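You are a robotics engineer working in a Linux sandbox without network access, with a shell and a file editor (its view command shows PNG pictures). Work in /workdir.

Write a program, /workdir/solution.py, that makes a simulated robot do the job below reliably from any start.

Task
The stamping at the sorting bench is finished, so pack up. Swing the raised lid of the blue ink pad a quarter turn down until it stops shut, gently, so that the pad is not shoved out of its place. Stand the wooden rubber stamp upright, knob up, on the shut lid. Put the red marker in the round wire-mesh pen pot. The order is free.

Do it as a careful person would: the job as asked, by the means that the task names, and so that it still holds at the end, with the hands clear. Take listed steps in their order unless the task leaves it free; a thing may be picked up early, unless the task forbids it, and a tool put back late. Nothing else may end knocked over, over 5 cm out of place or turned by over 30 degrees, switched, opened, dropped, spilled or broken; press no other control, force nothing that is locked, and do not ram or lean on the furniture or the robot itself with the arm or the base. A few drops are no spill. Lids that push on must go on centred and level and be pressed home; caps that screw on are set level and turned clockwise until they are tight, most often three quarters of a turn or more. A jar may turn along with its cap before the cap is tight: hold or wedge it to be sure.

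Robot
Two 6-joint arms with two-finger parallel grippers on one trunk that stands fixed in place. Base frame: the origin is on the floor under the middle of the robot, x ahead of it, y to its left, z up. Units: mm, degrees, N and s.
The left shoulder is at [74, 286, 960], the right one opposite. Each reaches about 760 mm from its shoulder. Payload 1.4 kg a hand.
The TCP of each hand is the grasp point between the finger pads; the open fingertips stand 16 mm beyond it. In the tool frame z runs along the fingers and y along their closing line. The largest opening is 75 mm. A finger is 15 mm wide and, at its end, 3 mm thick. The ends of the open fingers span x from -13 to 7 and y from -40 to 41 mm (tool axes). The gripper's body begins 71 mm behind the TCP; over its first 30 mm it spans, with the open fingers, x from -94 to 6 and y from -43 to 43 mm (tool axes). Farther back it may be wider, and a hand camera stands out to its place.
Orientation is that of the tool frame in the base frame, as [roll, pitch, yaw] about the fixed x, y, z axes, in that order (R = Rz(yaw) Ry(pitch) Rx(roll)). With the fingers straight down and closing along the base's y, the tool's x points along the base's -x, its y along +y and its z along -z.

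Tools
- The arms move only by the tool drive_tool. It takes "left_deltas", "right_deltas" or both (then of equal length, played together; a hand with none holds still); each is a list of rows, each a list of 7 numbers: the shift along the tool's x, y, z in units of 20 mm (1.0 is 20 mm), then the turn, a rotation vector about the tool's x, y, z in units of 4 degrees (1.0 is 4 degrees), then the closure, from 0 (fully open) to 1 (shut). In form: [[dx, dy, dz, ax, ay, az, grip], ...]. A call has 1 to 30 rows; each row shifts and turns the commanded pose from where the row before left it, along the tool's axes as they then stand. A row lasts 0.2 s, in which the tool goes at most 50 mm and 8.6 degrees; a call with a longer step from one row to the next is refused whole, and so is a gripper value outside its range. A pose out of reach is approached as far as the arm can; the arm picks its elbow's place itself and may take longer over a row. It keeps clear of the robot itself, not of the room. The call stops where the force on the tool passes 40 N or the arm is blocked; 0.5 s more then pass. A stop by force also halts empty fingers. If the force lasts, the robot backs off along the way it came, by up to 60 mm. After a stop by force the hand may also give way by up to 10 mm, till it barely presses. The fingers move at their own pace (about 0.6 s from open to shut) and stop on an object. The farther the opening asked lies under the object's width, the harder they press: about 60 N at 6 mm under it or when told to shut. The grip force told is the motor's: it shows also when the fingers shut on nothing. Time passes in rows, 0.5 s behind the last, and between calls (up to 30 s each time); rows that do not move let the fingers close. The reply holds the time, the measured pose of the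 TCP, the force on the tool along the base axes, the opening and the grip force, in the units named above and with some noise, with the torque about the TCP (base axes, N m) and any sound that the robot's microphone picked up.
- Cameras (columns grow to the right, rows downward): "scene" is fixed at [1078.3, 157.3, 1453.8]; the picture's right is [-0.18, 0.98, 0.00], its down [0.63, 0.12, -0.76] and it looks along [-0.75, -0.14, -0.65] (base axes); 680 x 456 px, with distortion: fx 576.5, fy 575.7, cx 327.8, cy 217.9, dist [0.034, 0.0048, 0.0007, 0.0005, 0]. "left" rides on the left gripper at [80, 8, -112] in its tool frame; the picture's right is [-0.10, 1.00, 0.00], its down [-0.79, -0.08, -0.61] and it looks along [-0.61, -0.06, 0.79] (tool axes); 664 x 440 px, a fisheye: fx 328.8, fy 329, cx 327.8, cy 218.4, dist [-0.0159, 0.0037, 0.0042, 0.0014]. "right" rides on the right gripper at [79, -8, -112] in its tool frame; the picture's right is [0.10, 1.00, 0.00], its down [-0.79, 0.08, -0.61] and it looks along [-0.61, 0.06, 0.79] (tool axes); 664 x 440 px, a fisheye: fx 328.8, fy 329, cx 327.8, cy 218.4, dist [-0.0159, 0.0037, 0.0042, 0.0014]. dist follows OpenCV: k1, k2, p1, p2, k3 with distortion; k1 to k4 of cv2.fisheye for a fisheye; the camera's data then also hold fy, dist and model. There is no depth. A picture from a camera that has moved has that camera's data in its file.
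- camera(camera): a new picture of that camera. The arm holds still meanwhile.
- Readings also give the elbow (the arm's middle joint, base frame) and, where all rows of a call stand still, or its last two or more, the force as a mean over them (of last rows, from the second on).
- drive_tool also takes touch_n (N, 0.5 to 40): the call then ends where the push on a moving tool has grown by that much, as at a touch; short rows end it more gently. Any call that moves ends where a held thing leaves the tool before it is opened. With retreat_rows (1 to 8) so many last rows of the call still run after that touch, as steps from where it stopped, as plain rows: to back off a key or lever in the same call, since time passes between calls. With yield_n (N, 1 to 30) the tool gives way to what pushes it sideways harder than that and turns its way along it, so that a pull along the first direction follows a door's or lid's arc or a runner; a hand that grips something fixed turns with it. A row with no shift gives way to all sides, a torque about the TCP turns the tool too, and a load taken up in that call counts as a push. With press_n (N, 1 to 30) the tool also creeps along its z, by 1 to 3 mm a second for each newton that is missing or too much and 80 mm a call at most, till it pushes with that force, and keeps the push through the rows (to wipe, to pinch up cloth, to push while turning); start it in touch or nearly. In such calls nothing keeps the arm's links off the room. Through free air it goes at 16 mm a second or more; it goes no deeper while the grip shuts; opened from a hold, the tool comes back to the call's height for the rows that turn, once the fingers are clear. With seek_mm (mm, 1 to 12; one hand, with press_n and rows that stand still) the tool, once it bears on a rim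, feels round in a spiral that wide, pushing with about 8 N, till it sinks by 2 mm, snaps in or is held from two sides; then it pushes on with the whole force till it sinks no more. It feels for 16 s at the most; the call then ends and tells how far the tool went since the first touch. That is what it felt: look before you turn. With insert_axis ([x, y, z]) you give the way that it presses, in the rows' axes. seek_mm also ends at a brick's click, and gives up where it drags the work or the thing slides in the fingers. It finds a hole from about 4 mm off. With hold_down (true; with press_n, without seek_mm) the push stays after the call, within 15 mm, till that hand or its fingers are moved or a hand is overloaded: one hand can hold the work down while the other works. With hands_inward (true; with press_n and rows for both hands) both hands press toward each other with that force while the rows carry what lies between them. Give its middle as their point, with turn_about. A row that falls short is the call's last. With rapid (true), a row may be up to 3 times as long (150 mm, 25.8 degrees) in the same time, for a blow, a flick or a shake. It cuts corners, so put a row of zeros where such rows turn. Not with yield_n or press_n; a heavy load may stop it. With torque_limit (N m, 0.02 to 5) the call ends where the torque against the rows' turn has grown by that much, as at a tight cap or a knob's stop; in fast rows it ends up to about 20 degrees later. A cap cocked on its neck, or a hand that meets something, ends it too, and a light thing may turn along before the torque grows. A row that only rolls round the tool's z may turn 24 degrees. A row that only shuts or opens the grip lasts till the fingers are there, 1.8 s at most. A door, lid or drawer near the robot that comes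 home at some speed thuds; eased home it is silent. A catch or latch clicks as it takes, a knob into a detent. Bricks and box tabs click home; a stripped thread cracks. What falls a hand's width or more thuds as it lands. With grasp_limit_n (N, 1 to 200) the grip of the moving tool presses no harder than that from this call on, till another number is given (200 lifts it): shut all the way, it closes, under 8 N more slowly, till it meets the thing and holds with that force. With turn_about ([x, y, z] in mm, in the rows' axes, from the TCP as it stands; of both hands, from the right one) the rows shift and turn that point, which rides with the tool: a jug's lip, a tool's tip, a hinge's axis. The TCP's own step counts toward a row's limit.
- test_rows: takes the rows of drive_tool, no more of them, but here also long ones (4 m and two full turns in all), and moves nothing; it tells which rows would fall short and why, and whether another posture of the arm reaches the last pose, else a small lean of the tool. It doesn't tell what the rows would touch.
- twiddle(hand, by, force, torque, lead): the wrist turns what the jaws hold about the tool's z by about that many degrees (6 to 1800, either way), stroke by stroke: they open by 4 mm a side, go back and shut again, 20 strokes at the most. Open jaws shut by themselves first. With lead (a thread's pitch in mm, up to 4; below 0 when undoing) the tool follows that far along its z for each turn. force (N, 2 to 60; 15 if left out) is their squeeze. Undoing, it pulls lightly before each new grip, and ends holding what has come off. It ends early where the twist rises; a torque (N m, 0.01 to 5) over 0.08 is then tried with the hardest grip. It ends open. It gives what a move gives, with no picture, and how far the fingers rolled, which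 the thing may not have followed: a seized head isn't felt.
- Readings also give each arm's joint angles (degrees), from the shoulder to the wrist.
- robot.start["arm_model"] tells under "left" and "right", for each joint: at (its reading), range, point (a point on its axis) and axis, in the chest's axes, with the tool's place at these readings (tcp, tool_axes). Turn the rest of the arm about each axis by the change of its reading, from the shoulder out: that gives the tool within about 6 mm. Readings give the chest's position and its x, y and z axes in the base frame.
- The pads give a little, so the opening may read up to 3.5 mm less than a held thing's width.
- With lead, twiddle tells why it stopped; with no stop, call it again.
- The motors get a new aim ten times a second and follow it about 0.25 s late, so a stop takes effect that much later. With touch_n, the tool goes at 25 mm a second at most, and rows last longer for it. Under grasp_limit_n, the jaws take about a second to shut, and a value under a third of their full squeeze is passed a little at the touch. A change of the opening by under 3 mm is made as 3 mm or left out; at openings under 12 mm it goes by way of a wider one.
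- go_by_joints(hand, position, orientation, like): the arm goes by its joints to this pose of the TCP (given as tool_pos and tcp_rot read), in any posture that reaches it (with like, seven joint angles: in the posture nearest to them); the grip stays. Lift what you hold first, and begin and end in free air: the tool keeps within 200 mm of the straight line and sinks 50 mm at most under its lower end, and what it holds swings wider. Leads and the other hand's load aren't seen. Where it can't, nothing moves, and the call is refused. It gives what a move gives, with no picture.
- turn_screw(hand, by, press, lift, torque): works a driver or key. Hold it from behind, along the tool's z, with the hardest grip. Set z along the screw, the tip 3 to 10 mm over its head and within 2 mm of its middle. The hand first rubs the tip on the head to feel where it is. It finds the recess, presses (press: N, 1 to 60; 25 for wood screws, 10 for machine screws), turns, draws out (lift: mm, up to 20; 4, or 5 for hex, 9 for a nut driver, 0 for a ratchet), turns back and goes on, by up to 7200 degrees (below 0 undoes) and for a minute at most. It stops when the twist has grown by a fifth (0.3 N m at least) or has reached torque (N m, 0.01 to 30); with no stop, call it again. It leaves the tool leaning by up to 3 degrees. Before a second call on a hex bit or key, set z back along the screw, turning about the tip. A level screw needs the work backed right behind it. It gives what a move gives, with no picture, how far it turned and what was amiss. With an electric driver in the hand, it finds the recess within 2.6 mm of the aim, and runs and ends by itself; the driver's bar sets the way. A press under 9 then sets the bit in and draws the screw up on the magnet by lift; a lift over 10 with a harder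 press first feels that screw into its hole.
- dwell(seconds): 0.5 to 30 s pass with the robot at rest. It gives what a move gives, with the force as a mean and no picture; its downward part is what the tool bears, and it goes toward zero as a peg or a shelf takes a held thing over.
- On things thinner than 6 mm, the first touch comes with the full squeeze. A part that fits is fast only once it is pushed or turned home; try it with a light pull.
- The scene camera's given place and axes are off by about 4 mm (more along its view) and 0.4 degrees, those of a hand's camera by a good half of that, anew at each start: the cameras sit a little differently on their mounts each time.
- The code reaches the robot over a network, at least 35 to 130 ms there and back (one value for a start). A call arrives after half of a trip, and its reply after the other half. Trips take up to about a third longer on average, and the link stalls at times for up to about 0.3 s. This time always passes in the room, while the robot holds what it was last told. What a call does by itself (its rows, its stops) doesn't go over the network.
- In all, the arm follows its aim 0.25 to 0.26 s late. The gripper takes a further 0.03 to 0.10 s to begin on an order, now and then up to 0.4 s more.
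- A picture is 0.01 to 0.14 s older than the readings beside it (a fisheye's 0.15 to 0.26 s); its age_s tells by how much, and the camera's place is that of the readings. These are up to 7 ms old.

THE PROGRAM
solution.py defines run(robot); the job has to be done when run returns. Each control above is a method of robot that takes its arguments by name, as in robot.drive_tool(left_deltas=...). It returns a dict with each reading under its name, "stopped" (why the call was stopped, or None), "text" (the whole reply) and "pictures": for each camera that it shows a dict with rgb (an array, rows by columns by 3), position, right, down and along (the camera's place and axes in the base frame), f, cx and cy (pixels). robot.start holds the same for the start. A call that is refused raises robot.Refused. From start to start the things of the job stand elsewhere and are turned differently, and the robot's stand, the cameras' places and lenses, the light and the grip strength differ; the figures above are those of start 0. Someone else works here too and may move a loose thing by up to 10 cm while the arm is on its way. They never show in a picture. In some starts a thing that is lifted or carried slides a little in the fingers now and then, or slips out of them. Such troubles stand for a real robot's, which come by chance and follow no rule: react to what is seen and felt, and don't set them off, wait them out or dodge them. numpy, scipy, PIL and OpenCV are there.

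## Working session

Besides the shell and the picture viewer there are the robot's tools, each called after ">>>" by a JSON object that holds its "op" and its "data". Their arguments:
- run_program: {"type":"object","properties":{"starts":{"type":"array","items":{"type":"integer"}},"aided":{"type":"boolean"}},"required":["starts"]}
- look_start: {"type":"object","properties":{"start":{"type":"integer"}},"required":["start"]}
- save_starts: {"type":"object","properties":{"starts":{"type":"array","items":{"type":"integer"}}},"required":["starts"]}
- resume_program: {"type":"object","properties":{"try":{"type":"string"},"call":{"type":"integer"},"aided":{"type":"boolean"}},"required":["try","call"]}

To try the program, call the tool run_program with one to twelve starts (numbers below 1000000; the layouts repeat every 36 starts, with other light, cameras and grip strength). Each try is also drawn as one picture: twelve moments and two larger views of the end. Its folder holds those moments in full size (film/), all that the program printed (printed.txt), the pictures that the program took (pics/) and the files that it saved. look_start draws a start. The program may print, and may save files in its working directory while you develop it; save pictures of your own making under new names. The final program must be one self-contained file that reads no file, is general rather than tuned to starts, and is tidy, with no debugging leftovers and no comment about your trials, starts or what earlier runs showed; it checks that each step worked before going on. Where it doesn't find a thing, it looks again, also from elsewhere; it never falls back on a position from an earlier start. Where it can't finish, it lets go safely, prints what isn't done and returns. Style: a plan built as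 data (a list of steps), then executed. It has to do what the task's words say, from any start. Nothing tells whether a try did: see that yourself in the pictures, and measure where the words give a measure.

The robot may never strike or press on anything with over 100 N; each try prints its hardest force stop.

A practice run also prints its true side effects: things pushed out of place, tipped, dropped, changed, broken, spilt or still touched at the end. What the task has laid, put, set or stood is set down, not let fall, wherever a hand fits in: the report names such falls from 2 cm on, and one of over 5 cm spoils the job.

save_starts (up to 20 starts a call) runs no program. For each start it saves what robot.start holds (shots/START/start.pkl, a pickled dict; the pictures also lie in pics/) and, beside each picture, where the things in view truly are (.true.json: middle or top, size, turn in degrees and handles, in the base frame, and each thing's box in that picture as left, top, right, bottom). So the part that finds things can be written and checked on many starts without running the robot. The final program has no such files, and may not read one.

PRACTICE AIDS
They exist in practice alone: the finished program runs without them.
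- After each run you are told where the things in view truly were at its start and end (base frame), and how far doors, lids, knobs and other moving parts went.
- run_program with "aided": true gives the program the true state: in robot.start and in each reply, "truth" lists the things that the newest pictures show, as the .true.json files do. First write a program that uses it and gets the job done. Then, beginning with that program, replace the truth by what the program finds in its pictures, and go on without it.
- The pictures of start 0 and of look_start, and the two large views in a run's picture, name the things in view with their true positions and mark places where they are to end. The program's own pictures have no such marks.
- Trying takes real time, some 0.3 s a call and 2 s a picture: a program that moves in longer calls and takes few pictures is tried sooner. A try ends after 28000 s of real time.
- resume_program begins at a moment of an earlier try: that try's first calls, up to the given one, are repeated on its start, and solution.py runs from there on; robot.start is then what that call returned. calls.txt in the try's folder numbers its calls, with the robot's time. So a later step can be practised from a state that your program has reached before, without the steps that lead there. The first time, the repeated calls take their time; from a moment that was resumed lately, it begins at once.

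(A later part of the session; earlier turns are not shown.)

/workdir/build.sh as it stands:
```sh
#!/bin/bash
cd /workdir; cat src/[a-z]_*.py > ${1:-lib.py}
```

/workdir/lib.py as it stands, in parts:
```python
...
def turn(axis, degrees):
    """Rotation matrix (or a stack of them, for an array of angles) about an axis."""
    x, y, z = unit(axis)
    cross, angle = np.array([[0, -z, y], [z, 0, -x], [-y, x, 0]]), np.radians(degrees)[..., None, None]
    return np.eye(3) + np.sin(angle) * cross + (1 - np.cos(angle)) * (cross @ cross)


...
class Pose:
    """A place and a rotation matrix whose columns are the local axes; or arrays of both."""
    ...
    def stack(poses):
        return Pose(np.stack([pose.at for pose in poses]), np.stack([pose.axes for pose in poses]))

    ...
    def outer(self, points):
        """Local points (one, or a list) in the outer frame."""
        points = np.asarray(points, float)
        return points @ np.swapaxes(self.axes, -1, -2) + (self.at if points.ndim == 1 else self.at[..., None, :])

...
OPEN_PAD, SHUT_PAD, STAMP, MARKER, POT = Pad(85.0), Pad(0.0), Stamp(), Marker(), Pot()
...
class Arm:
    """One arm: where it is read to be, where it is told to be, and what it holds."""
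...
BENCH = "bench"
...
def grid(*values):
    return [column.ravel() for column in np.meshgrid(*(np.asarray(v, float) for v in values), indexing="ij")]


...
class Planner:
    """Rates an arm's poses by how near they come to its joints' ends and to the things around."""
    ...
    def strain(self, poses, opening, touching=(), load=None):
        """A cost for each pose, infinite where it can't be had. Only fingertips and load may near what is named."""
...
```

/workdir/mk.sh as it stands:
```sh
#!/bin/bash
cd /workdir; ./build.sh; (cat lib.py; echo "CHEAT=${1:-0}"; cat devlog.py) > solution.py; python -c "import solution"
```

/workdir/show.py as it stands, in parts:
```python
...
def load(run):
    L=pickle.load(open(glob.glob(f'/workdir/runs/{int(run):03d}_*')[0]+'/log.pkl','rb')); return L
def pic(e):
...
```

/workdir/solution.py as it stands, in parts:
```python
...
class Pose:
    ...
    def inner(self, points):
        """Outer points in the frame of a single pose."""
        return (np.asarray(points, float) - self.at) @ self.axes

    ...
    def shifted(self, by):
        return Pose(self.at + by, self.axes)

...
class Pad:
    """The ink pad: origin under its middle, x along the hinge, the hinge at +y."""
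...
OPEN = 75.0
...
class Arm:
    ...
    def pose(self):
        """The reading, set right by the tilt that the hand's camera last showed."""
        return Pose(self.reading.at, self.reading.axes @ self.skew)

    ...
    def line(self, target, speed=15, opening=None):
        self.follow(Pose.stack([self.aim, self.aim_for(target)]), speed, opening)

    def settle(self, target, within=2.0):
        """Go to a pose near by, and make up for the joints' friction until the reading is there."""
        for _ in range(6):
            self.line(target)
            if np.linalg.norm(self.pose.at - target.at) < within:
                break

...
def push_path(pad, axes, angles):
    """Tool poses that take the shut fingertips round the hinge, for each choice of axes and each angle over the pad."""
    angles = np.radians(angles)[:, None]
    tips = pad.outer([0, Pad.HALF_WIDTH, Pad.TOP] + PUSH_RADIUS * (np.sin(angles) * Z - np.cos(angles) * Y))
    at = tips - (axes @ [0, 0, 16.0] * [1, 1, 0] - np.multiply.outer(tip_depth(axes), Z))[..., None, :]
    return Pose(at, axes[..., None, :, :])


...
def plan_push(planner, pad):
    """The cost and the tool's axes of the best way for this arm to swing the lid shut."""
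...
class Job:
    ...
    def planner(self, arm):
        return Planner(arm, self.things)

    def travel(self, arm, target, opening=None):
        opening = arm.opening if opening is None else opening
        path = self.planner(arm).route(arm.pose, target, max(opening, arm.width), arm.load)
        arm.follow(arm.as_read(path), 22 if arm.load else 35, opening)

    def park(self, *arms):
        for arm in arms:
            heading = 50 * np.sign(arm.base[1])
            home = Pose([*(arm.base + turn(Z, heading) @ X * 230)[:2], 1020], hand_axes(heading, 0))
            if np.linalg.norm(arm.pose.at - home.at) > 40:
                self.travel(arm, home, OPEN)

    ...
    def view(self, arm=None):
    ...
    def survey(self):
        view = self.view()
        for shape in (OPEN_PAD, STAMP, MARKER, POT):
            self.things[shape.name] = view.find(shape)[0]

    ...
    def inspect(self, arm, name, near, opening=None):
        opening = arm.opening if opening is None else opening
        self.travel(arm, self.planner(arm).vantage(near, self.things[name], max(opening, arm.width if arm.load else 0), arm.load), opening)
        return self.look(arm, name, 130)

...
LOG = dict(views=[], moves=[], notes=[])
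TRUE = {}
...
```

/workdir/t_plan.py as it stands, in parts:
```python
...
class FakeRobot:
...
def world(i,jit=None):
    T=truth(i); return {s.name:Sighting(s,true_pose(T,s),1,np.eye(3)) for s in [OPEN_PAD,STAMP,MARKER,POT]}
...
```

View /workdir/v/s.png

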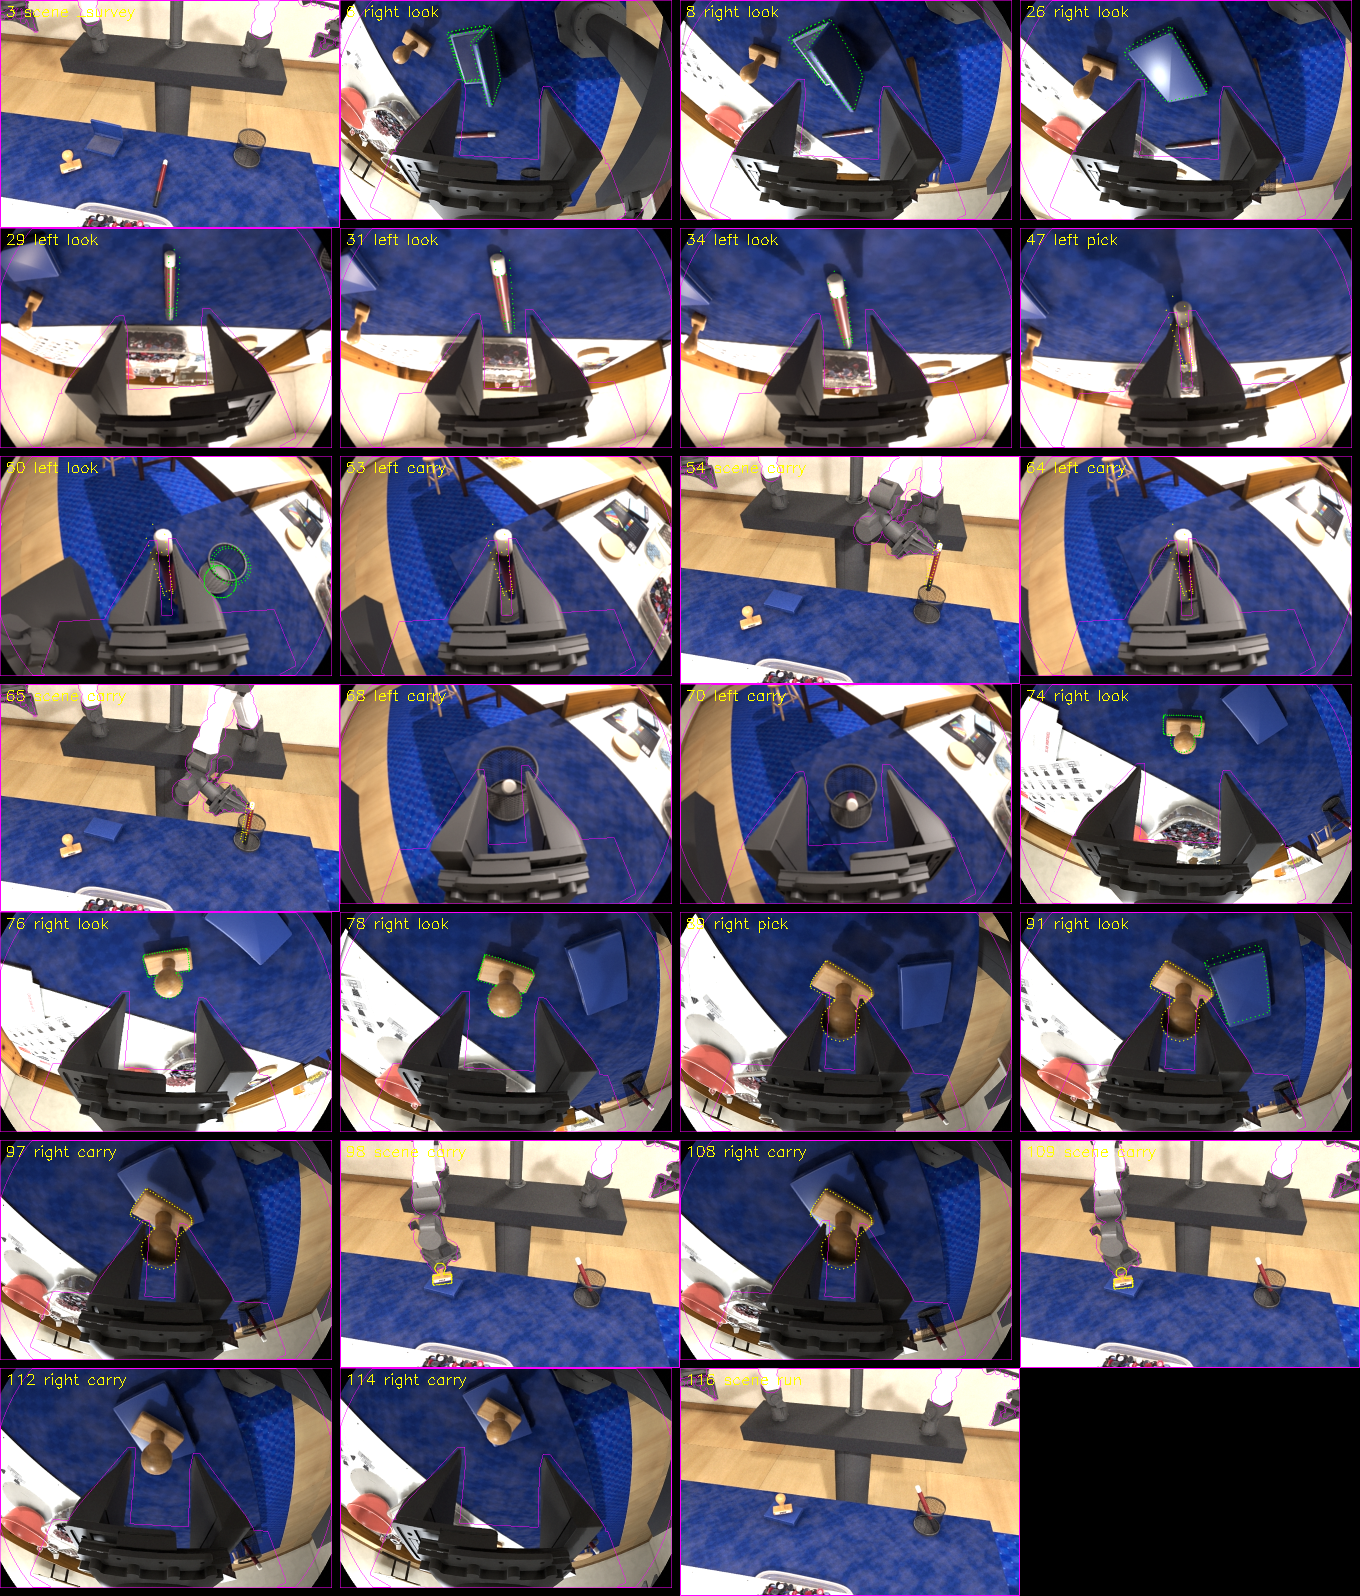

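```bash
cd /workdir && cat > exp1.py <<'E'

def _exp(robot):
    job = Job(robot); job.park(*job.arms); job.survey(); self = job
    plans = [(*plan_push(self.planner(arm), self.things[Pad.name]), arm) for arm in self.arms]
    cost, axes, arm = min(plans, key=lambda plan: plan[0])
    def arc(a):
        return push_path(self.things[Pad.name].pose, axes, a)
    self.inspect(arm, Pad.name, arc([127])[0].shifted(90 * Z), OPEN)
    cost, axes = plan_push(self.planner(arm), self.things[Pad.name])
    self.inspect(arm, Pad.name, arc([127])[0].shifted(55 * Z), OPEN)
    self.travel(arm, arc([127])[0].shifted(50 * Z), 0.0)
    arm.settle(arc([127])[0], 3)
    for a in range(105, 0, -6):
        arm.line(arc([a])[0], 3)
        self.view(arm)
        m = LOG['moves'][-1]
        print(a, TRUE['ink pad lid']['now'], TRUE['ink pad']['centre'], m['pos'], m['extra'])
_run = _exp
E
./mk.sh 1; cat exp1.py >> solution.py
```

```text
(no output)
```

>>> {"op": "run_program", "data": {"starts": [0,5,9], "aided": true}}

```text
start 0: the program ran to its end; ended at 58 s after 47 calls; force stops 0; side effects: none; picture: runs/005_start0/film.png
truly, at the start (base frame, mm): ink pad lid middle [424.0, -157.0, 764.0], turned to 85.0 degrees (shut 0.0, open 180.0); rubber stamp middle [567.0, -231.0, 759.0], turned 124.0 degrees; ink pad middle [463.0, -162.0, 726.0], turned 83.0 degrees; red marker middle [565.0, 55.0, 727.0], turned -90.0 degrees; pen pot middle [427.0, 309.0, 769.0], turned -148.0 degrees
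truly, at the end (base frame, mm): ink pad lid middle [463.0, -162.0, 733.0], turned to -0.0 degrees (shut 0.0, open 180.0); rubber stamp middle [567.0, -231.0, 759.0], turned 124.0 degrees; ink pad middle [463.0, -162.0, 726.0], turned 83.0 degrees; red marker middle [565.0, 55.0, 727.0], turned -90.0 degrees; pen pot middle [427.0, 309.0, 769.0], turned -148.0 degrees; marker cap middle [631.0, 55.0, 727.0], turned -90.0 degrees; oblong transfer offcut middle [800.0, -277.0, 725.0], its own corners [[785.0, -252.0, 724.0], [787.0, -304.0, 724.0], [815.0, -303.0, 724.0], [813.0, -251.0, 724.0]], 100% lying open; cut-out transfer middle [823.0, -261.0, 725.0], its own corners [[796.0, -236.0, 724.0], [797.0, -285.0, 726.0], [849.0, -267.0, 724.0], [849.0, -254.0, 724.0]], 100% lying open; oblong clear tub middle [799.0, -9.0, 754.0], turned -92.0 degrees; pointed transfer offcut middle [836.0, -311.0, 724.0], its own corners [[821.0, -301.0, 724.0], [821.0, -301.0, 724.0], [847.0, -323.0, 724.0], [850.0, -302.0, 724.0]], 100% lying open
truly, parts that move: ink pad lid turns from 0 (shut) to 180 (open) degrees: 85 at the start, -0 to 85 on the way, -0 at the end
  #6 right nk pad85.0 0.79 0.78 0.78 0.77 at [462, -168, 727] tilt [-2.1, -1.2] err [-1, -6, -1] -3 0.9s
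  #8 right nk pad85.0 0.70 0.70 0.70 0.69 at [462, -169, 726] tilt [-3.0, -0.7] err [-1, -7, -2] -3 1.3s
105 85.0 [463.0, -162.0, 726.0] [402.5, -160.2, 797.1] {}
99 84.5 [463.0, -162.0, 726.0] [413.1, -160.5, 801.2] {}
93 81.0 [463.0, -162.0, 726.0] [416.7, -164.4, 801.6] {}
87 75.3 [463.0, -162.0, 726.0] [424.0, -163.6, 805.2] {}
81 71.3 [463.0, -162.0, 726.0] [428.5, -164.3, 803.3] {}
75 39.0 [463.0, -162.0, 726.0] [432.1, -166.4, 799.5] {}
69 -0.0 [463.0, -162.0, 726.0] [442.0, -165.1, 800.8] {'heard': 'thud'}
63 -0.0 [463.0, -162.0, 726.0] [442.6, -169.1, 797.1] {}
57 -0.0 [463.0, -162.0, 726.0] [450.3, -167.7, 795.8] {}
51 -0.0 [463.0, -162.0, 726.0] [451.4, -169.0, 790.6] {}
45 -0.0 [463.0, -162.0, 726.0] [458.8, -169.7, 789.1] {}
39 -0.0 [463.0, -162.0, 726.0] [458.9, -170.8, 784.3] {}
33 -0.0 [463.0, -162.0, 726.0] [463.3, -171.1, 777.7] {}
27 -0.0 [463.0, -162.0, 726.0] [466.2, -171.4, 775.8] {}
21 -0.0 [463.0, -162.0, 726.0] [468.7, -170.8, 768.7] {}
15 -0.0 [463.0, -162.0, 726.0] [470.8, -171.6, 766.1] {}
9 -0.0 [463.0, -162.0, 726.0] [472.7, -172.9, 761.6] {}
3 -0.0 [463.0, -162.0, 726.0] [472.7, -173.1, 753.3] {}

start 5: the program ran to its end; ended at 59 s after 47 calls; force stops 0; side effects: none; picture: runs/005_start5/film.png
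truly, at the start (base frame, mm): ink pad lid middle [490.0, -53.0, 764.0], turned to 85.0 degrees (shut 0.0, open 180.0); rubber stamp middle [374.0, -112.0, 759.0], turned 70.0 degrees; ink pad middle [527.0, -40.0, 726.0], turned 109.0 degrees; red marker middle [515.0, 55.0, 727.0], turned -90.0 degrees; pen pot middle [574.0, 161.0, 769.0], turned 133.0 degrees; marker cap middle [581.0, 55.0, 727.0], turned -90.0 degrees
truly, at the end (base frame, mm): ink pad lid middle [527.0, -40.0, 733.0], turned to -0.0 degrees (shut 0.0, open 180.0); rubber stamp middle [374.0, -112.0, 759.0], turned 70.0 degrees; ink pad middle [527.0, -40.0, 726.0], turned 109.0 degrees; red marker middle [515.0, 55.0, 727.0], turned -90.0 degrees; pen pot middle [574.0, 161.0, 769.0], turned 133.0 degrees; marker cap middle [581.0, 55.0, 727.0], turned -90.0 degrees; oblong clear tub middle [749.0, -9.0, 754.0], turned -92.0 degrees; peach lid middle [742.0, 278.0, 732.0], turned -90.0 degrees; low clear tub middle [924.0, -4.0, 750.0], turned -90.0 degrees; coral bowl middle [914.0, -161.0, 763.0], turned -90.0 degrees; tall clear tub middle [909.0, 149.0, 773.0], turned -90.0 degrees
truly, parts that move: ink pad lid turns from 0 (shut) to 180 (open) degrees: 85 at the start, -0 to 85 on the way, -0 at the end
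  #6 right nk pad85.0 0.65 0.64 0.63 0.62 at [527, -41, 724] tilt [0.0, -1.6] err [0, -1, -4] 1 0.9s
  #8 right nk pad85.0 0.66 0.66 0.65 0.65 at [528, -42, 723] tilt [-0.1, -1.8] err [1, -2, -5] 1 1.3s
105 85.0 [527.0, -40.0, 726.0] [474.8, -61.8, 794.7] {}
99 85.0 [527.0, -40.0, 726.0] [483.0, -59.0, 800.2] {}
93 80.6 [527.0, -40.0, 726.0] [488.4, -58.4, 799.4] {}
87 75.1 [527.0, -40.0, 726.0] [494.9, -57.1, 800.0] {}
81 70.6 [527.0, -40.0, 726.0] [499.3, -54.6, 800.2] {}
75 -0.0 [527.0, -40.0, 726.0] [503.3, -52.5, 797.4] {'heard': 'thud'}
69 -0.0 [527.0, -40.0, 726.0] [509.1, -51.2, 796.1] {}
63 -0.0 [527.0, -40.0, 726.0] [513.1, -49.4, 794.6] {}
57 -0.0 [527.0, -40.0, 726.0] [518.8, -47.2, 792.4] {}
51 -0.0 [527.0, -40.0, 726.0] [522.5, -47.4, 788.7] {}
45 -0.0 [527.0, -40.0, 726.0] [526.2, -46.2, 785.0] {}
39 -0.0 [527.0, -40.0, 726.0] [529.5, -44.3, 779.6] {}
33 -0.0 [527.0, -40.0, 726.0] [533.8, -41.8, 777.2] {}
27 -0.0 [527.0, -40.0, 726.0] [534.8, -41.5, 771.1] {}
21 -0.0 [527.0, -40.0, 726.0] [538.3, -41.0, 766.4] {}
15 -0.0 [527.0, -40.0, 726.0] [537.2, -42.0, 762.0] {}
9 -0.0 [527.0, -40.0, 726.0] [540.9, -40.1, 756.4] {}
3 -0.0 [527.0, -40.0, 726.0] [542.7, -39.8, 751.1] {}

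start 9: the program ran to its end; ended at 61 s after 47 calls; force stops 0; side effects: none; picture: runs/005_start9/film.png
truly, at the start (base frame, mm): ink pad lid middle [495.0, -55.0, 764.0], turned to 85.0 degrees (shut 0.0, open 180.0); rubber stamp middle [314.0, -197.0, 759.0], turned -63.0 degrees; ink pad middle [496.0, -94.0, 726.0], turned 2.0 degrees; red marker middle [465.0, 105.0, 727.0], turned -90.0 degrees; pen pot middle [389.0, 275.0, 769.0], turned 102.0 degrees; marker cap middle [532.0, 105.0, 727.0], turned -90.0 degrees
truly, at the end (base frame, mm): ink pad lid middle [496.0, -94.0, 733.0], turned to -0.0 degrees (shut 0.0, open 180.0); rubber stamp middle [314.0, -197.0, 759.0], turned -63.0 degrees; ink pad middle [496.0, -94.0, 726.0], turned 2.0 degrees; red marker middle [465.0, 105.0, 727.0], turned -90.0 degrees; pen pot middle [389.0, 275.0, 769.0], turned 102.0 degrees; marker cap middle [532.0, 105.0, 727.0], turned -90.0 degrees; oblong transfer offcut middle [700.0, -227.0, 725.0], its own corners [[685.0, -202.0, 724.0], [687.0, -254.0, 724.0], [715.0, -253.0, 724.0], [713.0, -201.0, 724.0]], 100% lying open; cut-out transfer middle [723.0, -211.0, 725.0], its own corners [[697.0, -186.0, 724.0], [697.0, -235.0, 726.0], [749.0, -217.0, 724.0], [749.0, -204.0, 724.0]], 100% lying open; oblong clear tub middle [699.0, 41.0, 754.0], turned -92.0 degrees; coral bowl middle [864.0, -111.0, 763.0], turned -90.0 degrees; blank grey slip middle [693.0, -443.0, 731.0], its own corners [[681.0, -416.0, 730.0], [684.0, -471.0, 730.0], [705.0, -470.0, 730.0], [702.0, -415.0, 729.0]], 100% lying open; low clear tub middle [875.0, 46.0, 750.0], turned -90.0 degrees; transfer sheet middle [819.0, -419.0, 728.0], its own corners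 [[650.0, -331.0, 724.0], [849.0, -608.0, 730.0], [989.0, -507.0, 727.0], [790.0, -231.0, 724.0]], 100% lying open
truly, parts that move: ink pad lid turns from 0 (shut) to 180 (open) degrees: 85 at the start, -0 to 85 on the way, -0 at the end
  #5 right nk pad85.0 0.67 0.66 0.65 0.65 at [500, -94, 725] tilt [3.4, -1.7] err [4, 0, -3] 2 1.1s
  #7 right nk pad85.0 0.61 0.60 0.49 0.47 at [501, -97, 726] tilt [1.9, -1.6] err [5, -3, -2] 2 1.3s
105 85.0 [496.0, -94.0, 726.0] [490.9, -48.2, 789.4] {}
99 83.1 [496.0, -94.0, 726.0] [494.2, -52.9, 800.6] {}
93 79.0 [496.0, -94.0, 726.0] [496.7, -59.8, 803.5] {}
87 72.8 [496.0, -94.0, 726.0] [496.6, -65.7, 802.4] {}
81 69.5 [496.0, -94.0, 726.0] [496.9, -69.5, 802.0] {}
75 -0.0 [496.0, -94.0, 726.0] [498.9, -76.0, 801.0] {'heard': 'thud'}
69 -0.0 [496.0, -94.0, 726.0] [497.4, -80.1, 799.2] {}
63 -0.0 [496.0, -94.0, 726.0] [498.2, -85.6, 796.2] {}
57 -0.0 [496.0, -94.0, 726.0] [499.1, -88.5, 795.5] {}
51 -0.0 [496.0, -94.0, 726.0] [497.5, -96.0, 789.7] {}
45 -0.0 [496.0, -94.0, 726.0] [500.5, -98.9, 789.6] {}
39 -0.0 [496.0, -94.0, 726.0] [499.6, -102.7, 783.2] {}
33 -0.0 [496.0, -94.0, 726.0] [500.5, -104.3, 780.8] {}
27 -0.0 [496.0, -94.0, 726.0] [501.8, -107.9, 777.0] {}
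21 -0.0 [496.0, -94.0, 726.0] [501.4, -108.6, 773.5] {}
15 -0.0 [496.0, -94.0, 726.0] [501.0, -113.0, 763.8] {}
9 -0.0 [496.0, -94.0, 726.0] [499.6, -114.1, 757.7] {}
3 -0.0 [496.0, -94.0, 726.0] [500.3, -114.3, 751.6] {}
```

```bash
cd /workdir && cat > t_ease.py <<'E'
from t_plan import *
# for each layout: the greatest lean of the tool toward the hinge with the fingers closing across the hinge
for i in range(36):
    r=FakeRobot(i); W=world(i); pad=W[Pad.name].pose; out=[]
    for h in ('left','right'):
        a=Arm(r,h); P=Planner(a,{**W,Pad.name:W[Pad.name]._replace(shape=SHUT_PAD)})
        phi,side,psi,flip=grid(range(-40,41,4),range(-50,51,10),[-30,-15,0,15,30],[0,180])
        axes=pad.axes@turn(X,phi)@turn(Y,side)@np.diag([-1.,1,-1])@turn(Z,psi+flip)
        sg=np.where(flip==0,-1,1)
        c=0
        for d,z,op in [(20,58,30),(55,20,60),(78,18,60)]:
            tip=pad.outer([0,36-d,z]); at=tip-(axes@np.stack([0*sg,sg*op/2,16+0*sg],-1)[...,None])[...,0]
            c=np.maximum(c,P.strain(Pose(at,axes),op,(Pad.name,BENCH)))
        ok=c<6
        out.append(int(phi[ok].max()) if ok.any() else None)
    b=np.array([60,-300]); d=pad.at[:2]-b
    print(i,'r',int(np.linalg.norm(d)),'hinge bearing',int((np.degrees(np.arctan2(pad.axes[1,1],pad.axes[0,1])-np.arctan2(d[1],d[0]))+180)%360-180),out,flush=True)
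E
export OMP_NUM_THREADS=1 OPENBLAS_NUM_THREADS=1; python t_ease.py
```

```text
0 r 425 hinge bearing 154 [12, 32]
1 r 524 hinge bearing 58 [28, 40]
2 r 598 hinge bearing -89 [40, 40]
3 r 490 hinge bearing 126 [16, 40]
4 r 400 hinge bearing -141 [40, 40]
5 r 534 hinge bearing 169 [32, 0]
6 r 456 hinge bearing -63 [40, 40]
7 r 398 hinge bearing -22 [40, 40]
8 r 477 hinge bearing 57 [4, 40]
9 r 482 hinge bearing 66 [20, 40]
10 r 556 hinge bearing 160 [None, 4]
11 r 470 hinge bearing 101 [-12, 40]
12 r 580 hinge bearing -128 [40, 32]
13 r 226 hinge bearing -79 [None, 40]
14 r 481 hinge bearing -97 [40, 40]
15 r 302 hinge bearing -68 [None, 40]
16 r 543 hinge bearing -151 [40, 16]
17 r 449 hinge bearing 174 [40, 16]
18 r 389 hinge bearing -15 [40, 40]
19 r 470 hinge bearing 69 [16, 40]
20 r 254 hinge bearing 89 [None, 40]
21 r 583 hinge bearing -154 [40, 4]
22 r 556 hinge bearing -83 [40, 40]
23 r 472 hinge bearing -8 [40, 40]
24 r 536 hinge bearing 64 [16, 40]
25 r 484 hinge bearing -69 [40, 40]
26 r 488 hinge bearing -112 [40, 40]
27 r 519 hinge bearing 115 [-24, 40]
28 r 583 hinge bearing 80 [None, 40]
29 r 429 hinge bearing -162 [32, 28]
30 r 550 hinge bearing 42 [40, 40]
31 r 486 hinge bearing -46 [40, 40]
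32 r 551 hinge bearing 77 [4, 40]
33 r 421 hinge bearing -137 [40, 40]
34 r 447 hinge bearing -135 [40, 40]
35 r 527 hinge bearing 48 [40, 40]
```

```bash
cd /workdir && cat > exp2.py <<'E'

def _exp(robot):
    job = Job(robot); job.park(*job.arms); job.survey(); self = job
    arm = self.arms[1]
    pad = self.things[Pad.name].pose
    best = None
    def hand(pad, axes, sg, d, z, op):
        return Pose(pad.outer([0, 36 - d, z]) - axes @ [0, sg * op / 2, 16], axes)
    for side, flip in product(range(-40, 41, 10), (0, 180)):
        axes = pad.axes @ turn(X, 12) @ turn(Y, side) @ np.diag([-1., 1, -1]) @ turn(Z, flip)
        sg = 1 if flip else -1
        P = Planner(arm, {**self.things, Pad.name: self.things[Pad.name]._replace(shape=SHUT_PAD)})
        c = P.strain(Pose.stack([hand(pad, axes, sg, *k, 40) for k in [(20, 100), (20, 58), (78, 18)]]), 60, (Pad.name, BENCH)).max() + abs(side) / 30
        if best is None or c < best[0]: best = c, axes, sg, side
    c, axes, sg, side = best; print(c, side)
    H = lambda d, z, op: hand(self.things[Pad.name].pose, axes, sg, d, z, op)
    self.inspect(arm, Pad.name, H(24, 150, 44), OPEN)
    self.inspect(arm, Pad.name, H(24, 110, 44), OPEN)
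    self.travel(arm, H(24, 100, 44), 44.)
    arm.settle(H(24, 100, 44), 3)
    arm.settle(H(24, 58, 44), 3)
    def say(a):
        self.view(arm); m = LOG['moves'][-1]
        tip = self.things[Pad.name].pose.inner(arm.pose.outer([0, sg * arm.width / 2, 16]))
        print(a, 'lid', TRUE['ink pad lid']['now'], TRUE['ink pad']['centre'], 'd,z', round(36 - tip[1], 1), round(tip[2], 1), m['extra'])
    say('in')
    for d, z, op in [(30, 58, 30), (36, 56, 24), (42, 52, 24), (46, 44, 44), (52, 34, 70), (56, ZEND, 75)]:
        arm.line(H(d, z, op), 3, op); say((d, z))
    arm.settle(H(58, ZEND, 75), 1.5); say('s')
    for d in range(60, 82, 2):
        arm.line(H(d, ZEND, 75), 1); say(d)
        if TRUE['ink pad lid']['now'] < 0.5: break
    self.view()
    arm.line(arm.pose.shifted(60 * Z))
_run = _exp
E
./mk.sh 1; echo "ZEND=16" >> solution.py; cat exp2.py >> solution.py
```

```text
(no output)
```

>>> {"op": "run_program", "data": {"starts": [0,9], "aided": true}}

```text
start 0: the program ran to its end; ended at 51 s after 39 calls; force stops 0; side effects: none; picture: runs/006_start0/film.png
truly, at the start (base frame, mm): ink pad lid middle [424.0, -157.0, 764.0], turned to 85.0 degrees (shut 0.0, open 180.0); rubber stamp middle [567.0, -231.0, 759.0], turned 124.0 degrees; ink pad middle [463.0, -162.0, 726.0], turned 83.0 degrees; red marker middle [565.0, 55.0, 727.0], turned -90.0 degrees; pen pot middle [427.0, 309.0, 769.0], turned -148.0 degrees
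truly, at the end (base frame, mm): ink pad lid middle [463.0, -162.0, 733.0], turned to -0.0 degrees (shut 0.0, open 180.0); rubber stamp middle [567.0, -231.0, 759.0], turned 124.0 degrees; ink pad middle [463.0, -162.0, 726.0], turned 83.0 degrees; red marker middle [565.0, 55.0, 727.0], turned -90.0 degrees; pen pot middle [427.0, 309.0, 769.0], turned -148.0 degrees; marker cap middle [631.0, 55.0, 727.0], turned -90.0 degrees; oblong clear tub middle [799.0, -9.0, 754.0], turned -92.0 degrees
truly, parts that move: ink pad lid turns from 0 (shut) to 180 (open) degrees: 85 at the start, -0 to 85 on the way, -0 at the end
0.2959726592037497 0
  #6 right nk pad85.0 0.74 0.74 0.73 0.51 at [460, -169, 729] tilt [-0.9, -1.4] err [-3, -7, 1] -3 1.0s
  #8 right nk pad85.0 0.56 0.52 0.44 0.42 at [462, -170, 732] tilt [-0.0, -1.8] err [-1, -8, 4] -4 1.4s
in lid 85.0 [463.0, -162.0, 726.0] d,z 22.8 56.1 {}
(30, 58) lid 77.5 [463.0, -162.0, 726.0] d,z 32.8 68.4 {}
(36, 56) lid 57.8 [463.0, -162.0, 726.0] d,z 33.8 56.0 {}
(42, 52) lid 48.3 [463.0, -162.0, 726.0] d,z 43.6 51.5 {}
(46, 44) lid -0.0 [463.0, -162.0, 726.0] d,z 45.3 38.8 {'heard': 'thud'}
(52, 34) lid -0.0 [463.0, -162.0, 726.0] d,z 51.8 30.7 {}
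(56, 16) lid -0.0 [463.0, -162.0, 726.0] d,z 60.1 26.7 {}
s lid -0.0 [463.0, -162.0, 726.0] d,z 58.6 15.2 {}
60 lid -0.0 [463.0, -162.0, 726.0] d,z 60.2 15.7 {}

start 9: the program ran to its end; ended at 48 s after 37 calls; force stops 0; side effects: none; picture: runs/006_start9/film.png
truly, at the start (base frame, mm): ink pad lid middle [495.0, -55.0, 764.0], turned to 85.0 degrees (shut 0.0, open 180.0); rubber stamp middle [314.0, -197.0, 759.0], turned -63.0 degrees; ink pad middle [496.0, -94.0, 726.0], turned 2.0 degrees; red marker middle [465.0, 105.0, 727.0], turned -90.0 degrees; pen pot middle [389.0, 275.0, 769.0], turned 102.0 degrees; marker cap middle [532.0, 105.0, 727.0], turned -90.0 degrees
truly, at the end (base frame, mm): ink pad lid middle [495.0, -96.0, 733.0], turned to -0.0 degrees (shut 0.0, open 180.0); rubber stamp middle [314.0, -197.0, 759.0], turned -63.0 degrees; ink pad middle [495.0, -96.0, 726.0], turned 2.0 degrees; red marker middle [465.0, 105.0, 727.0], turned -90.0 degrees; pen pot middle [389.0, 275.0, 769.0], turned 102.0 degrees; marker cap middle [532.0, 105.0, 727.0], turned -90.0 degrees; oblong clear tub middle [699.0, 41.0, 754.0], turned -92.0 degrees; oblong transfer offcut middle [700.0, -227.0, 725.0], its own corners [[685.0, -202.0, 724.0], [687.0, -254.0, 724.0], [715.0, -253.0, 724.0], [713.0, -201.0, 724.0]], 100% lying open; coral bowl middle [864.0, -111.0, 763.0], turned -90.0 degrees; low clear tub middle [875.0, 46.0, 750.0], turned -90.0 degrees; blank grey slip middle [693.0, -443.0, 731.0], its own corners [[681.0, -416.0, 730.0], [684.0, -471.0, 730.0], [705.0, -470.0, 730.0], [702.0, -415.0, 729.0]], 100% lying open
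truly, parts that move: ink pad lid turns from 0 (shut) to 180 (open) degrees: 85 at the start, -0 to 85 on the way, -0 at the end
0.3333333333333333 -10
  #5 right nk pad85.0 0.65 0.65 0.65 0.54 at [502, -98, 728] tilt [1.4, -3.7] err [6, -4, 0] 2 1.3s
  #7 right nk pad85.0 0.64 0.64 0.55 0.55 at [501, -98, 729] tilt [1.2, -3.5] err [5, -4, 1] 2 1.2s
in lid 85.0 [496.0, -94.0, 726.0] d,z 24.2 58.7 {}
(30, 58) lid 80.8 [496.0, -94.0, 726.0] d,z 29.3 61.2 {}
(36, 56) lid 68.0 [496.0, -94.0, 726.0] d,z 36.1 56.9 {}
(42, 52) lid 51.8 [496.0, -94.0, 726.0] d,z 42.0 54.2 {}
(46, 44) lid 43.6 [496.0, -94.0, 726.0] d,z 48.4 51.4 {}
(52, 34) lid -0.0 [496.0, -94.0, 726.0] d,z 50.9 34.1 {'heard': 'thud'}
(56, 16) lid -0.0 [496.0, -94.0, 726.0] d,z 54.2 16.9 {}
s lid -0.0 [495.0, -96.0, 726.0] d,z 58.7 15.6 {}
60 lid -0.0 [495.0, -96.0, 726.0] d,z 59.6 14.5 {}
```

```bash
cd /workdir && sed -i 's/for d, z, op in \[(30, 58, 30).*/for d, z, op in [(30, 54, 30), (36, 52, 24), (36, 50, 44), (34, 36, 60), (40, 24, 75), (46, ZEND, 75)]:/; s/arm.settle(H(58, ZEND, 75), 1.5)/arm.settle(H(50, ZEND, 75), 1.5)/; s/range(60, 82, 2)/range(52, 82, 2)/' exp2.py && ./mk.sh 1; echo "ZEND=15" >> solution.py; cat exp2.py >> solution.py
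```

```text
(no output)
```

>>> {"op": "run_program", "data": {"starts": [0,9,7], "aided": true}}

```text
start 0: the program ran to its end; ended at 47 s after 35 calls; force stops 0; side effects: none; picture: runs/007_start0/film.png
truly, at the start (base frame, mm): ink pad lid middle [424.0, -157.0, 764.0], turned to 85.0 degrees (shut 0.0, open 180.0); rubber stamp middle [567.0, -231.0, 759.0], turned 124.0 degrees; ink pad middle [463.0, -162.0, 726.0], turned 83.0 degrees; red marker middle [565.0, 55.0, 727.0], turned -90.0 degrees; pen pot middle [427.0, 309.0, 769.0], turned -148.0 degrees
truly, at the end (base frame, mm): ink pad lid middle [446.0, -163.0, 733.0], turned to -0.0 degrees (shut 0.0, open 180.0); rubber stamp middle [567.0, -231.0, 759.0], turned 124.0 degrees; ink pad middle [446.0, -163.0, 726.0], turned 82.0 degrees; red marker middle [565.0, 55.0, 727.0], turned -90.0 degrees; pen pot middle [427.0, 309.0, 769.0], turned -148.0 degrees; marker cap middle [631.0, 55.0, 727.0], turned -90.0 degrees; oblong clear tub middle [799.0, -9.0, 754.0], turned -92.0 degrees
truly, parts that move: ink pad lid turns from 0 (shut) to 180 (open) degrees: 85 at the start, -0 to 85 on the way, -0 at the end
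0.2959726592037497 0
  #6 right nk pad85.0 0.73 0.73 0.73 0.50 at [460, -172, 728] tilt [-1.3, -1.5] err [-3, -10, 0] -3 1.0s
  #8 right nk pad85.0 0.57 0.57 0.43 0.43 at [464, -169, 733] tilt [-0.2, -1.8] err [1, -7, 5] -3 1.2s
in lid 85.0 [463.0, -162.0, 726.0] d,z 25.1 58.3 {}
(30, 54) lid 75.2 [463.0, -162.0, 726.0] d,z 32.4 61.5 {}
(36, 52) lid 53.4 [462.0, -162.0, 726.0] d,z 36.0 54.2 {}
(36, 50) lid 35.1 [447.0, -163.0, 726.0] d,z 37.0 41.6 {}
(34, 36) lid -0.0 [446.0, -163.0, 726.0] d,z 33.6 34.8 {'heard': 'thud'}
(40, 24) lid -0.0 [446.0, -163.0, 726.0] d,z 41.0 27.5 {}
(46, 15) lid -0.0 [446.0, -163.0, 726.0] d,z 44.9 21.3 {}
s lid -0.0 [446.0, -163.0, 726.0] d,z 50.6 14.8 {}
52 lid -0.0 [446.0, -163.0, 726.0] d,z 51.2 15.2 {}

start 9: the program ran to its end; ended at 77 s after 63 calls; force stops 0; side effects: ink pad lid is still touched; picture: runs/007_start9/film.png
truly, at the start (base frame, mm): ink pad lid middle [495.0, -55.0, 764.0], turned to 85.0 degrees (shut 0.0, open 180.0); rubber stamp middle [314.0, -197.0, 759.0], turned -63.0 degrees; ink pad middle [496.0, -94.0, 726.0], turned 2.0 degrees; red marker middle [465.0, 105.0, 727.0], turned -90.0 degrees; pen pot middle [389.0, 275.0, 769.0], turned 102.0 degrees; marker cap middle [532.0, 105.0, 727.0], turned -90.0 degrees
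truly, at the end (base frame, mm): ink pad lid middle [478.0, -128.0, 750.0], turned to 28.8 degrees (shut 0.0, open 180.0); rubber stamp middle [314.0, -197.0, 759.0], turned -63.0 degrees; ink pad middle [478.0, -135.0, 726.0], turned -1.0 degrees; red marker middle [465.0, 105.0, 727.0], turned -90.0 degrees; pen pot middle [389.0, 275.0, 769.0], turned 102.0 degrees; marker cap middle [532.0, 105.0, 727.0], turned -90.0 degrees; oblong transfer offcut middle [700.0, -227.0, 725.0], its own corners [[685.0, -202.0, 724.0], [687.0, -254.0, 724.0], [715.0, -253.0, 724.0], [713.0, -201.0, 724.0]], 100% lying open; oblong clear tub middle [699.0, 41.0, 754.0], turned -92.0 degrees; blank grey slip middle [693.0, -443.0, 731.0], its own corners [[681.0, -416.0, 730.0], [684.0, -471.0, 730.0], [705.0, -470.0, 730.0], [702.0, -415.0, 729.0]], 100% lying open; coral bowl middle [864.0, -111.0, 763.0], turned -90.0 degrees; low clear tub middle [875.0, 46.0, 750.0], turned -90.0 degrees
truly, parts that move: ink pad lid turns from 0 (shut) to 180 (open) degrees: 85 at the start, 28.8 to 85 on the way, 28.8 at the end
0.3333333333333333 -10
  #5 right nk pad85.0 0.66 0.66 0.66 0.58 at [499, -95, 721] tilt [2.4, -1.6] err [3, -1, -7] 2 1.0s
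  #7 right nk pad85.0 0.67 0.63 0.62 0.51 at [500, -95, 721] tilt [3.2, -1.9] err [4, -1, -7] 2 1.1s
in lid 85.0 [496.0, -94.0, 726.0] d,z 24.2 55.5 {}
(30, 54) lid 79.2 [496.0, -94.0, 726.0] d,z 30.1 47.8 {}
(36, 52) lid 54.9 [496.0, -94.0, 726.0] d,z 37.6 45.3 {}
(36, 50) lid 51.3 [496.0, -94.0, 726.0] d,z 40.8 52.0 {}
(34, 36) lid 54.3 [496.0, -92.0, 726.0] d,z 33.2 46.1 {}
(40, 24) lid 39.5 [495.0, -86.0, 726.0] d,z 39.3 23.8 {}
(46, 15) lid 36.0 [495.0, -84.0, 726.0] d,z 41.6 18.2 {}
s lid 32.9 [493.0, -91.0, 726.0] d,z 51.8 16.0 {}
52 lid 32.8 [493.0, -91.0, 726.0] d,z 52.0 16.1 {}
54 lid 32.6 [493.0, -91.0, 726.0] d,z 52.6 16.0 {}
56 lid 32.3 [493.0, -91.0, 726.0] d,z 52.9 16.0 {}
58 lid 31.8 [493.0, -91.0, 726.0] d,z 53.5 15.9 {}
60 lid 31.9 [494.0, -94.0, 726.0] d,z 56.0 16.0 {}
62 lid 32.4 [497.0, -100.0, 726.0] d,z 62.4 15.8 {}
64 lid 32.7 [497.0, -102.0, 726.0] d,z 64.5 15.9 {}
66 lid 32.6 [497.0, -104.0, 726.0] d,z 66.2 15.9 {}
68 lid 32.6 [497.0, -104.0, 726.0] d,z 66.6 15.7 {}
70 lid 32.3 [497.0, -105.0, 726.0] d,z 67.8 15.7 {}
72 lid 32.2 [497.0, -108.0, 726.0] d,z 70.3 16.0 {}
74 lid 32.2 [497.0, -111.0, 726.0] d,z 73.1 15.7 {}
76 lid 32.9 [496.0, -115.0, 726.0] d,z 77.6 15.9 {}
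78 lid 32.5 [496.0, -116.0, 726.0] d,z 78.1 15.6 {}
80 lid 32.5 [496.0, -116.0, 726.0] d,z 78.4 15.6 {}

start 7: the program ran to its end; ended at 74 s after 60 calls; force stops 0; side effects: none; picture: runs/007_start7/film.png
truly, at the start (base frame, mm): ink pad lid middle [457.0, -124.0, 764.0], turned to 85.0 degrees (shut 0.0, open 180.0); rubber stamp middle [328.0, -165.0, 759.0], turned 150.0 degrees; ink pad middle [418.0, -126.0, 726.0], turned -87.0 degrees; red marker middle [465.0, 5.0, 727.0], turned -90.0 degrees; pen pot middle [500.0, 90.0, 769.0], turned 180.0 degrees; marker cap middle [531.0, 5.0, 727.0], turned -90.0 degrees
truly, at the end (base frame, mm): ink pad lid middle [411.0, -126.0, 733.0], turned to -0.0 degrees (shut 0.0, open 180.0); rubber stamp middle [328.0, -165.0, 759.0], turned 150.0 degrees; ink pad middle [411.0, -126.0, 726.0], turned -88.0 degrees; red marker middle [465.0, 5.0, 727.0], turned -90.0 degrees; pen pot middle [500.0, 90.0, 769.0], turned 180.0 degrees; marker cap middle [531.0, 5.0, 727.0], turned -90.0 degrees; oblong clear tub middle [699.0, -59.0, 754.0], turned -92.0 degrees; oblong transfer offcut middle [700.0, -327.0, 725.0], its own corners [[685.0, -302.0, 724.0], [687.0, -354.0, 724.0], [715.0, -353.0, 724.0], [713.0, -301.0, 724.0]], 100% lying open; cut-out transfer middle [723.0, -311.0, 725.0], its own corners [[696.0, -286.0, 724.0], [697.0, -335.0, 726.0], [749.0, -317.0, 724.0], [749.0, -304.0, 724.0]], 100% lying open; pointed transfer offcut middle [736.0, -361.0, 724.0], its own corners [[721.0, -351.0, 724.0], [721.0, -351.0, 724.0], [747.0, -373.0, 724.0], [750.0, -352.0, 724.0]], 100% lying open; yellow paper scrap middle [745.0, 122.0, 724.0], its own corners [[736.0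, 126.0, 724.0], [743.0, 113.0, 724.0], [753.0, 119.0, 724.0], [746.0, 132.0, 724.0]], 100% lying open; yellow paper scrap middle [781.0, 108.0, 724.0], its own corners [[778.0, 117.0, 724.0], [773.0, 103.0, 724.0], [784.0, 99.0, 724.0], [789.0, 113.0, 724.0]], 100% lying open
truly, parts that move: ink pad lid turns from 0 (shut) to 180 (open) degrees: 85 at the start, -0 to 85 on the way, -0 at the end
0.4887001629109739 -10
  #6 right nk pad85.0 0.63 0.62 0.61 0.55 at [427, -120, 734] tilt [3.2, 1.5] err [9, 6, 6] 1 1.1s
  #8 right nk pad85.0 0.53 0.53 0.47 0.47 at [428, -121, 733] tilt [2.4, 0.9] err [10, 5, 5] 1 1.3s
in lid 85.0 [418.0, -126.0, 726.0] d,z 23.9 57.5 {}
(30, 54) lid 83.7 [418.0, -126.0, 726.0] d,z 30.8 45.8 {}
(36, 52) lid 70.5 [418.0, -126.0, 726.0] d,z 37.4 49.0 {}
(36, 50) lid 70.5 [418.0, -126.0, 726.0] d,z 37.6 52.9 {}
(34, 36) lid 70.5 [418.0, -126.0, 726.0] d,z 34.0 40.7 {}
(40, 24) lid 70.5 [418.0, -126.0, 726.0] d,z 38.9 24.1 {}
(46, 15) lid 70.5 [418.0, -126.0, 726.0] d,z 43.1 15.5 {}
s lid 60.3 [414.0, -127.0, 726.0] d,z 49.9 13.7 {}
52 lid 45.7 [413.0, -127.0, 726.0] d,z 51.7 13.4 {}
54 lid 44.6 [411.0, -126.0, 726.0] d,z 55.7 13.5 {}
56 lid 41.8 [410.0, -126.0, 726.0] d,z 59.1 13.5 {}
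58 lid 41.2 [410.0, -126.0, 726.0] d,z 59.6 13.9 {}
60 lid 39.5 [410.0, -126.0, 726.0] d,z 60.8 13.7 {}
62 lid 38.6 [410.0, -126.0, 726.0] d,z 62.5 16.2 {}
64 lid 35.8 [410.0, -126.0, 726.0] d,z 64.7 14.9 {}
66 lid 35.6 [410.0, -126.0, 726.0] d,z 65.0 15.4 {}
68 lid 32.5 [410.0, -126.0, 726.0] d,z 68.1 14.5 {}
70 lid 30.4 [410.0, -126.0, 726.0] d,z 69.9 15.1 {}
72 lid 27.8 [411.0, -126.0, 726.0] d,z 72.6 16.1 {}
74 lid 26.4 [411.0, -126.0, 726.0] d,z 73.5 16.0 {}
76 lid 22.9 [411.0, -126.0, 726.0] d,z 75.8 13.7 {}
78 lid 19.5 [411.0, -126.0, 726.0] d,z 78.3 14.6 {}
80 lid 18.7 [411.0, -126.0, 726.0] d,z 78.7 14.8 {}
```

```bash
cd /workdir && sed -i "s#glob.glob(f'/workdir/runs/{int(run):03d}_\*')\[0\]#'/workdir/runs/%03d_start%s'%(int(run.split(':')[0]),run.split(':')[1])#" show.py && python show.py 7:7 moves 55 70; python show.py 7:9 views; python show.py 7:9 views "[12,14,16,18,20,22,24,41,59]" 0.7
```

```text
55 69.5 r 4 run/_exp/line [419.3, -118.1, 762.8] lag [-0.7, -1.0, -5.2] 0.9 F [3, 3, -2] w 75.0  
57 71.3 r 3 run/_exp/line [418.7, -118.3, 763.3] lag [0.4, -1.0, -5.1] 0.9 F [3, 2, -2] w 75.0  
60 74.2 r 6 run/_exp/line [416.7, -119.9, 822.0] lag [-1.6, -2.6, -6.4] 1.0 F [1, 1, -3] w 75.0  {'heard': 'thud'}
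[3, 5, 7, 12, 14, 16, 18, 20, 22, 24, 31, 33, 35, 37, 39, 41, 43, 45, 47, 49, 51, 53, 55, 57, 59, 61, 62]
[12, 14, 16, 18, 20, 22, 24, 41, 59]
```

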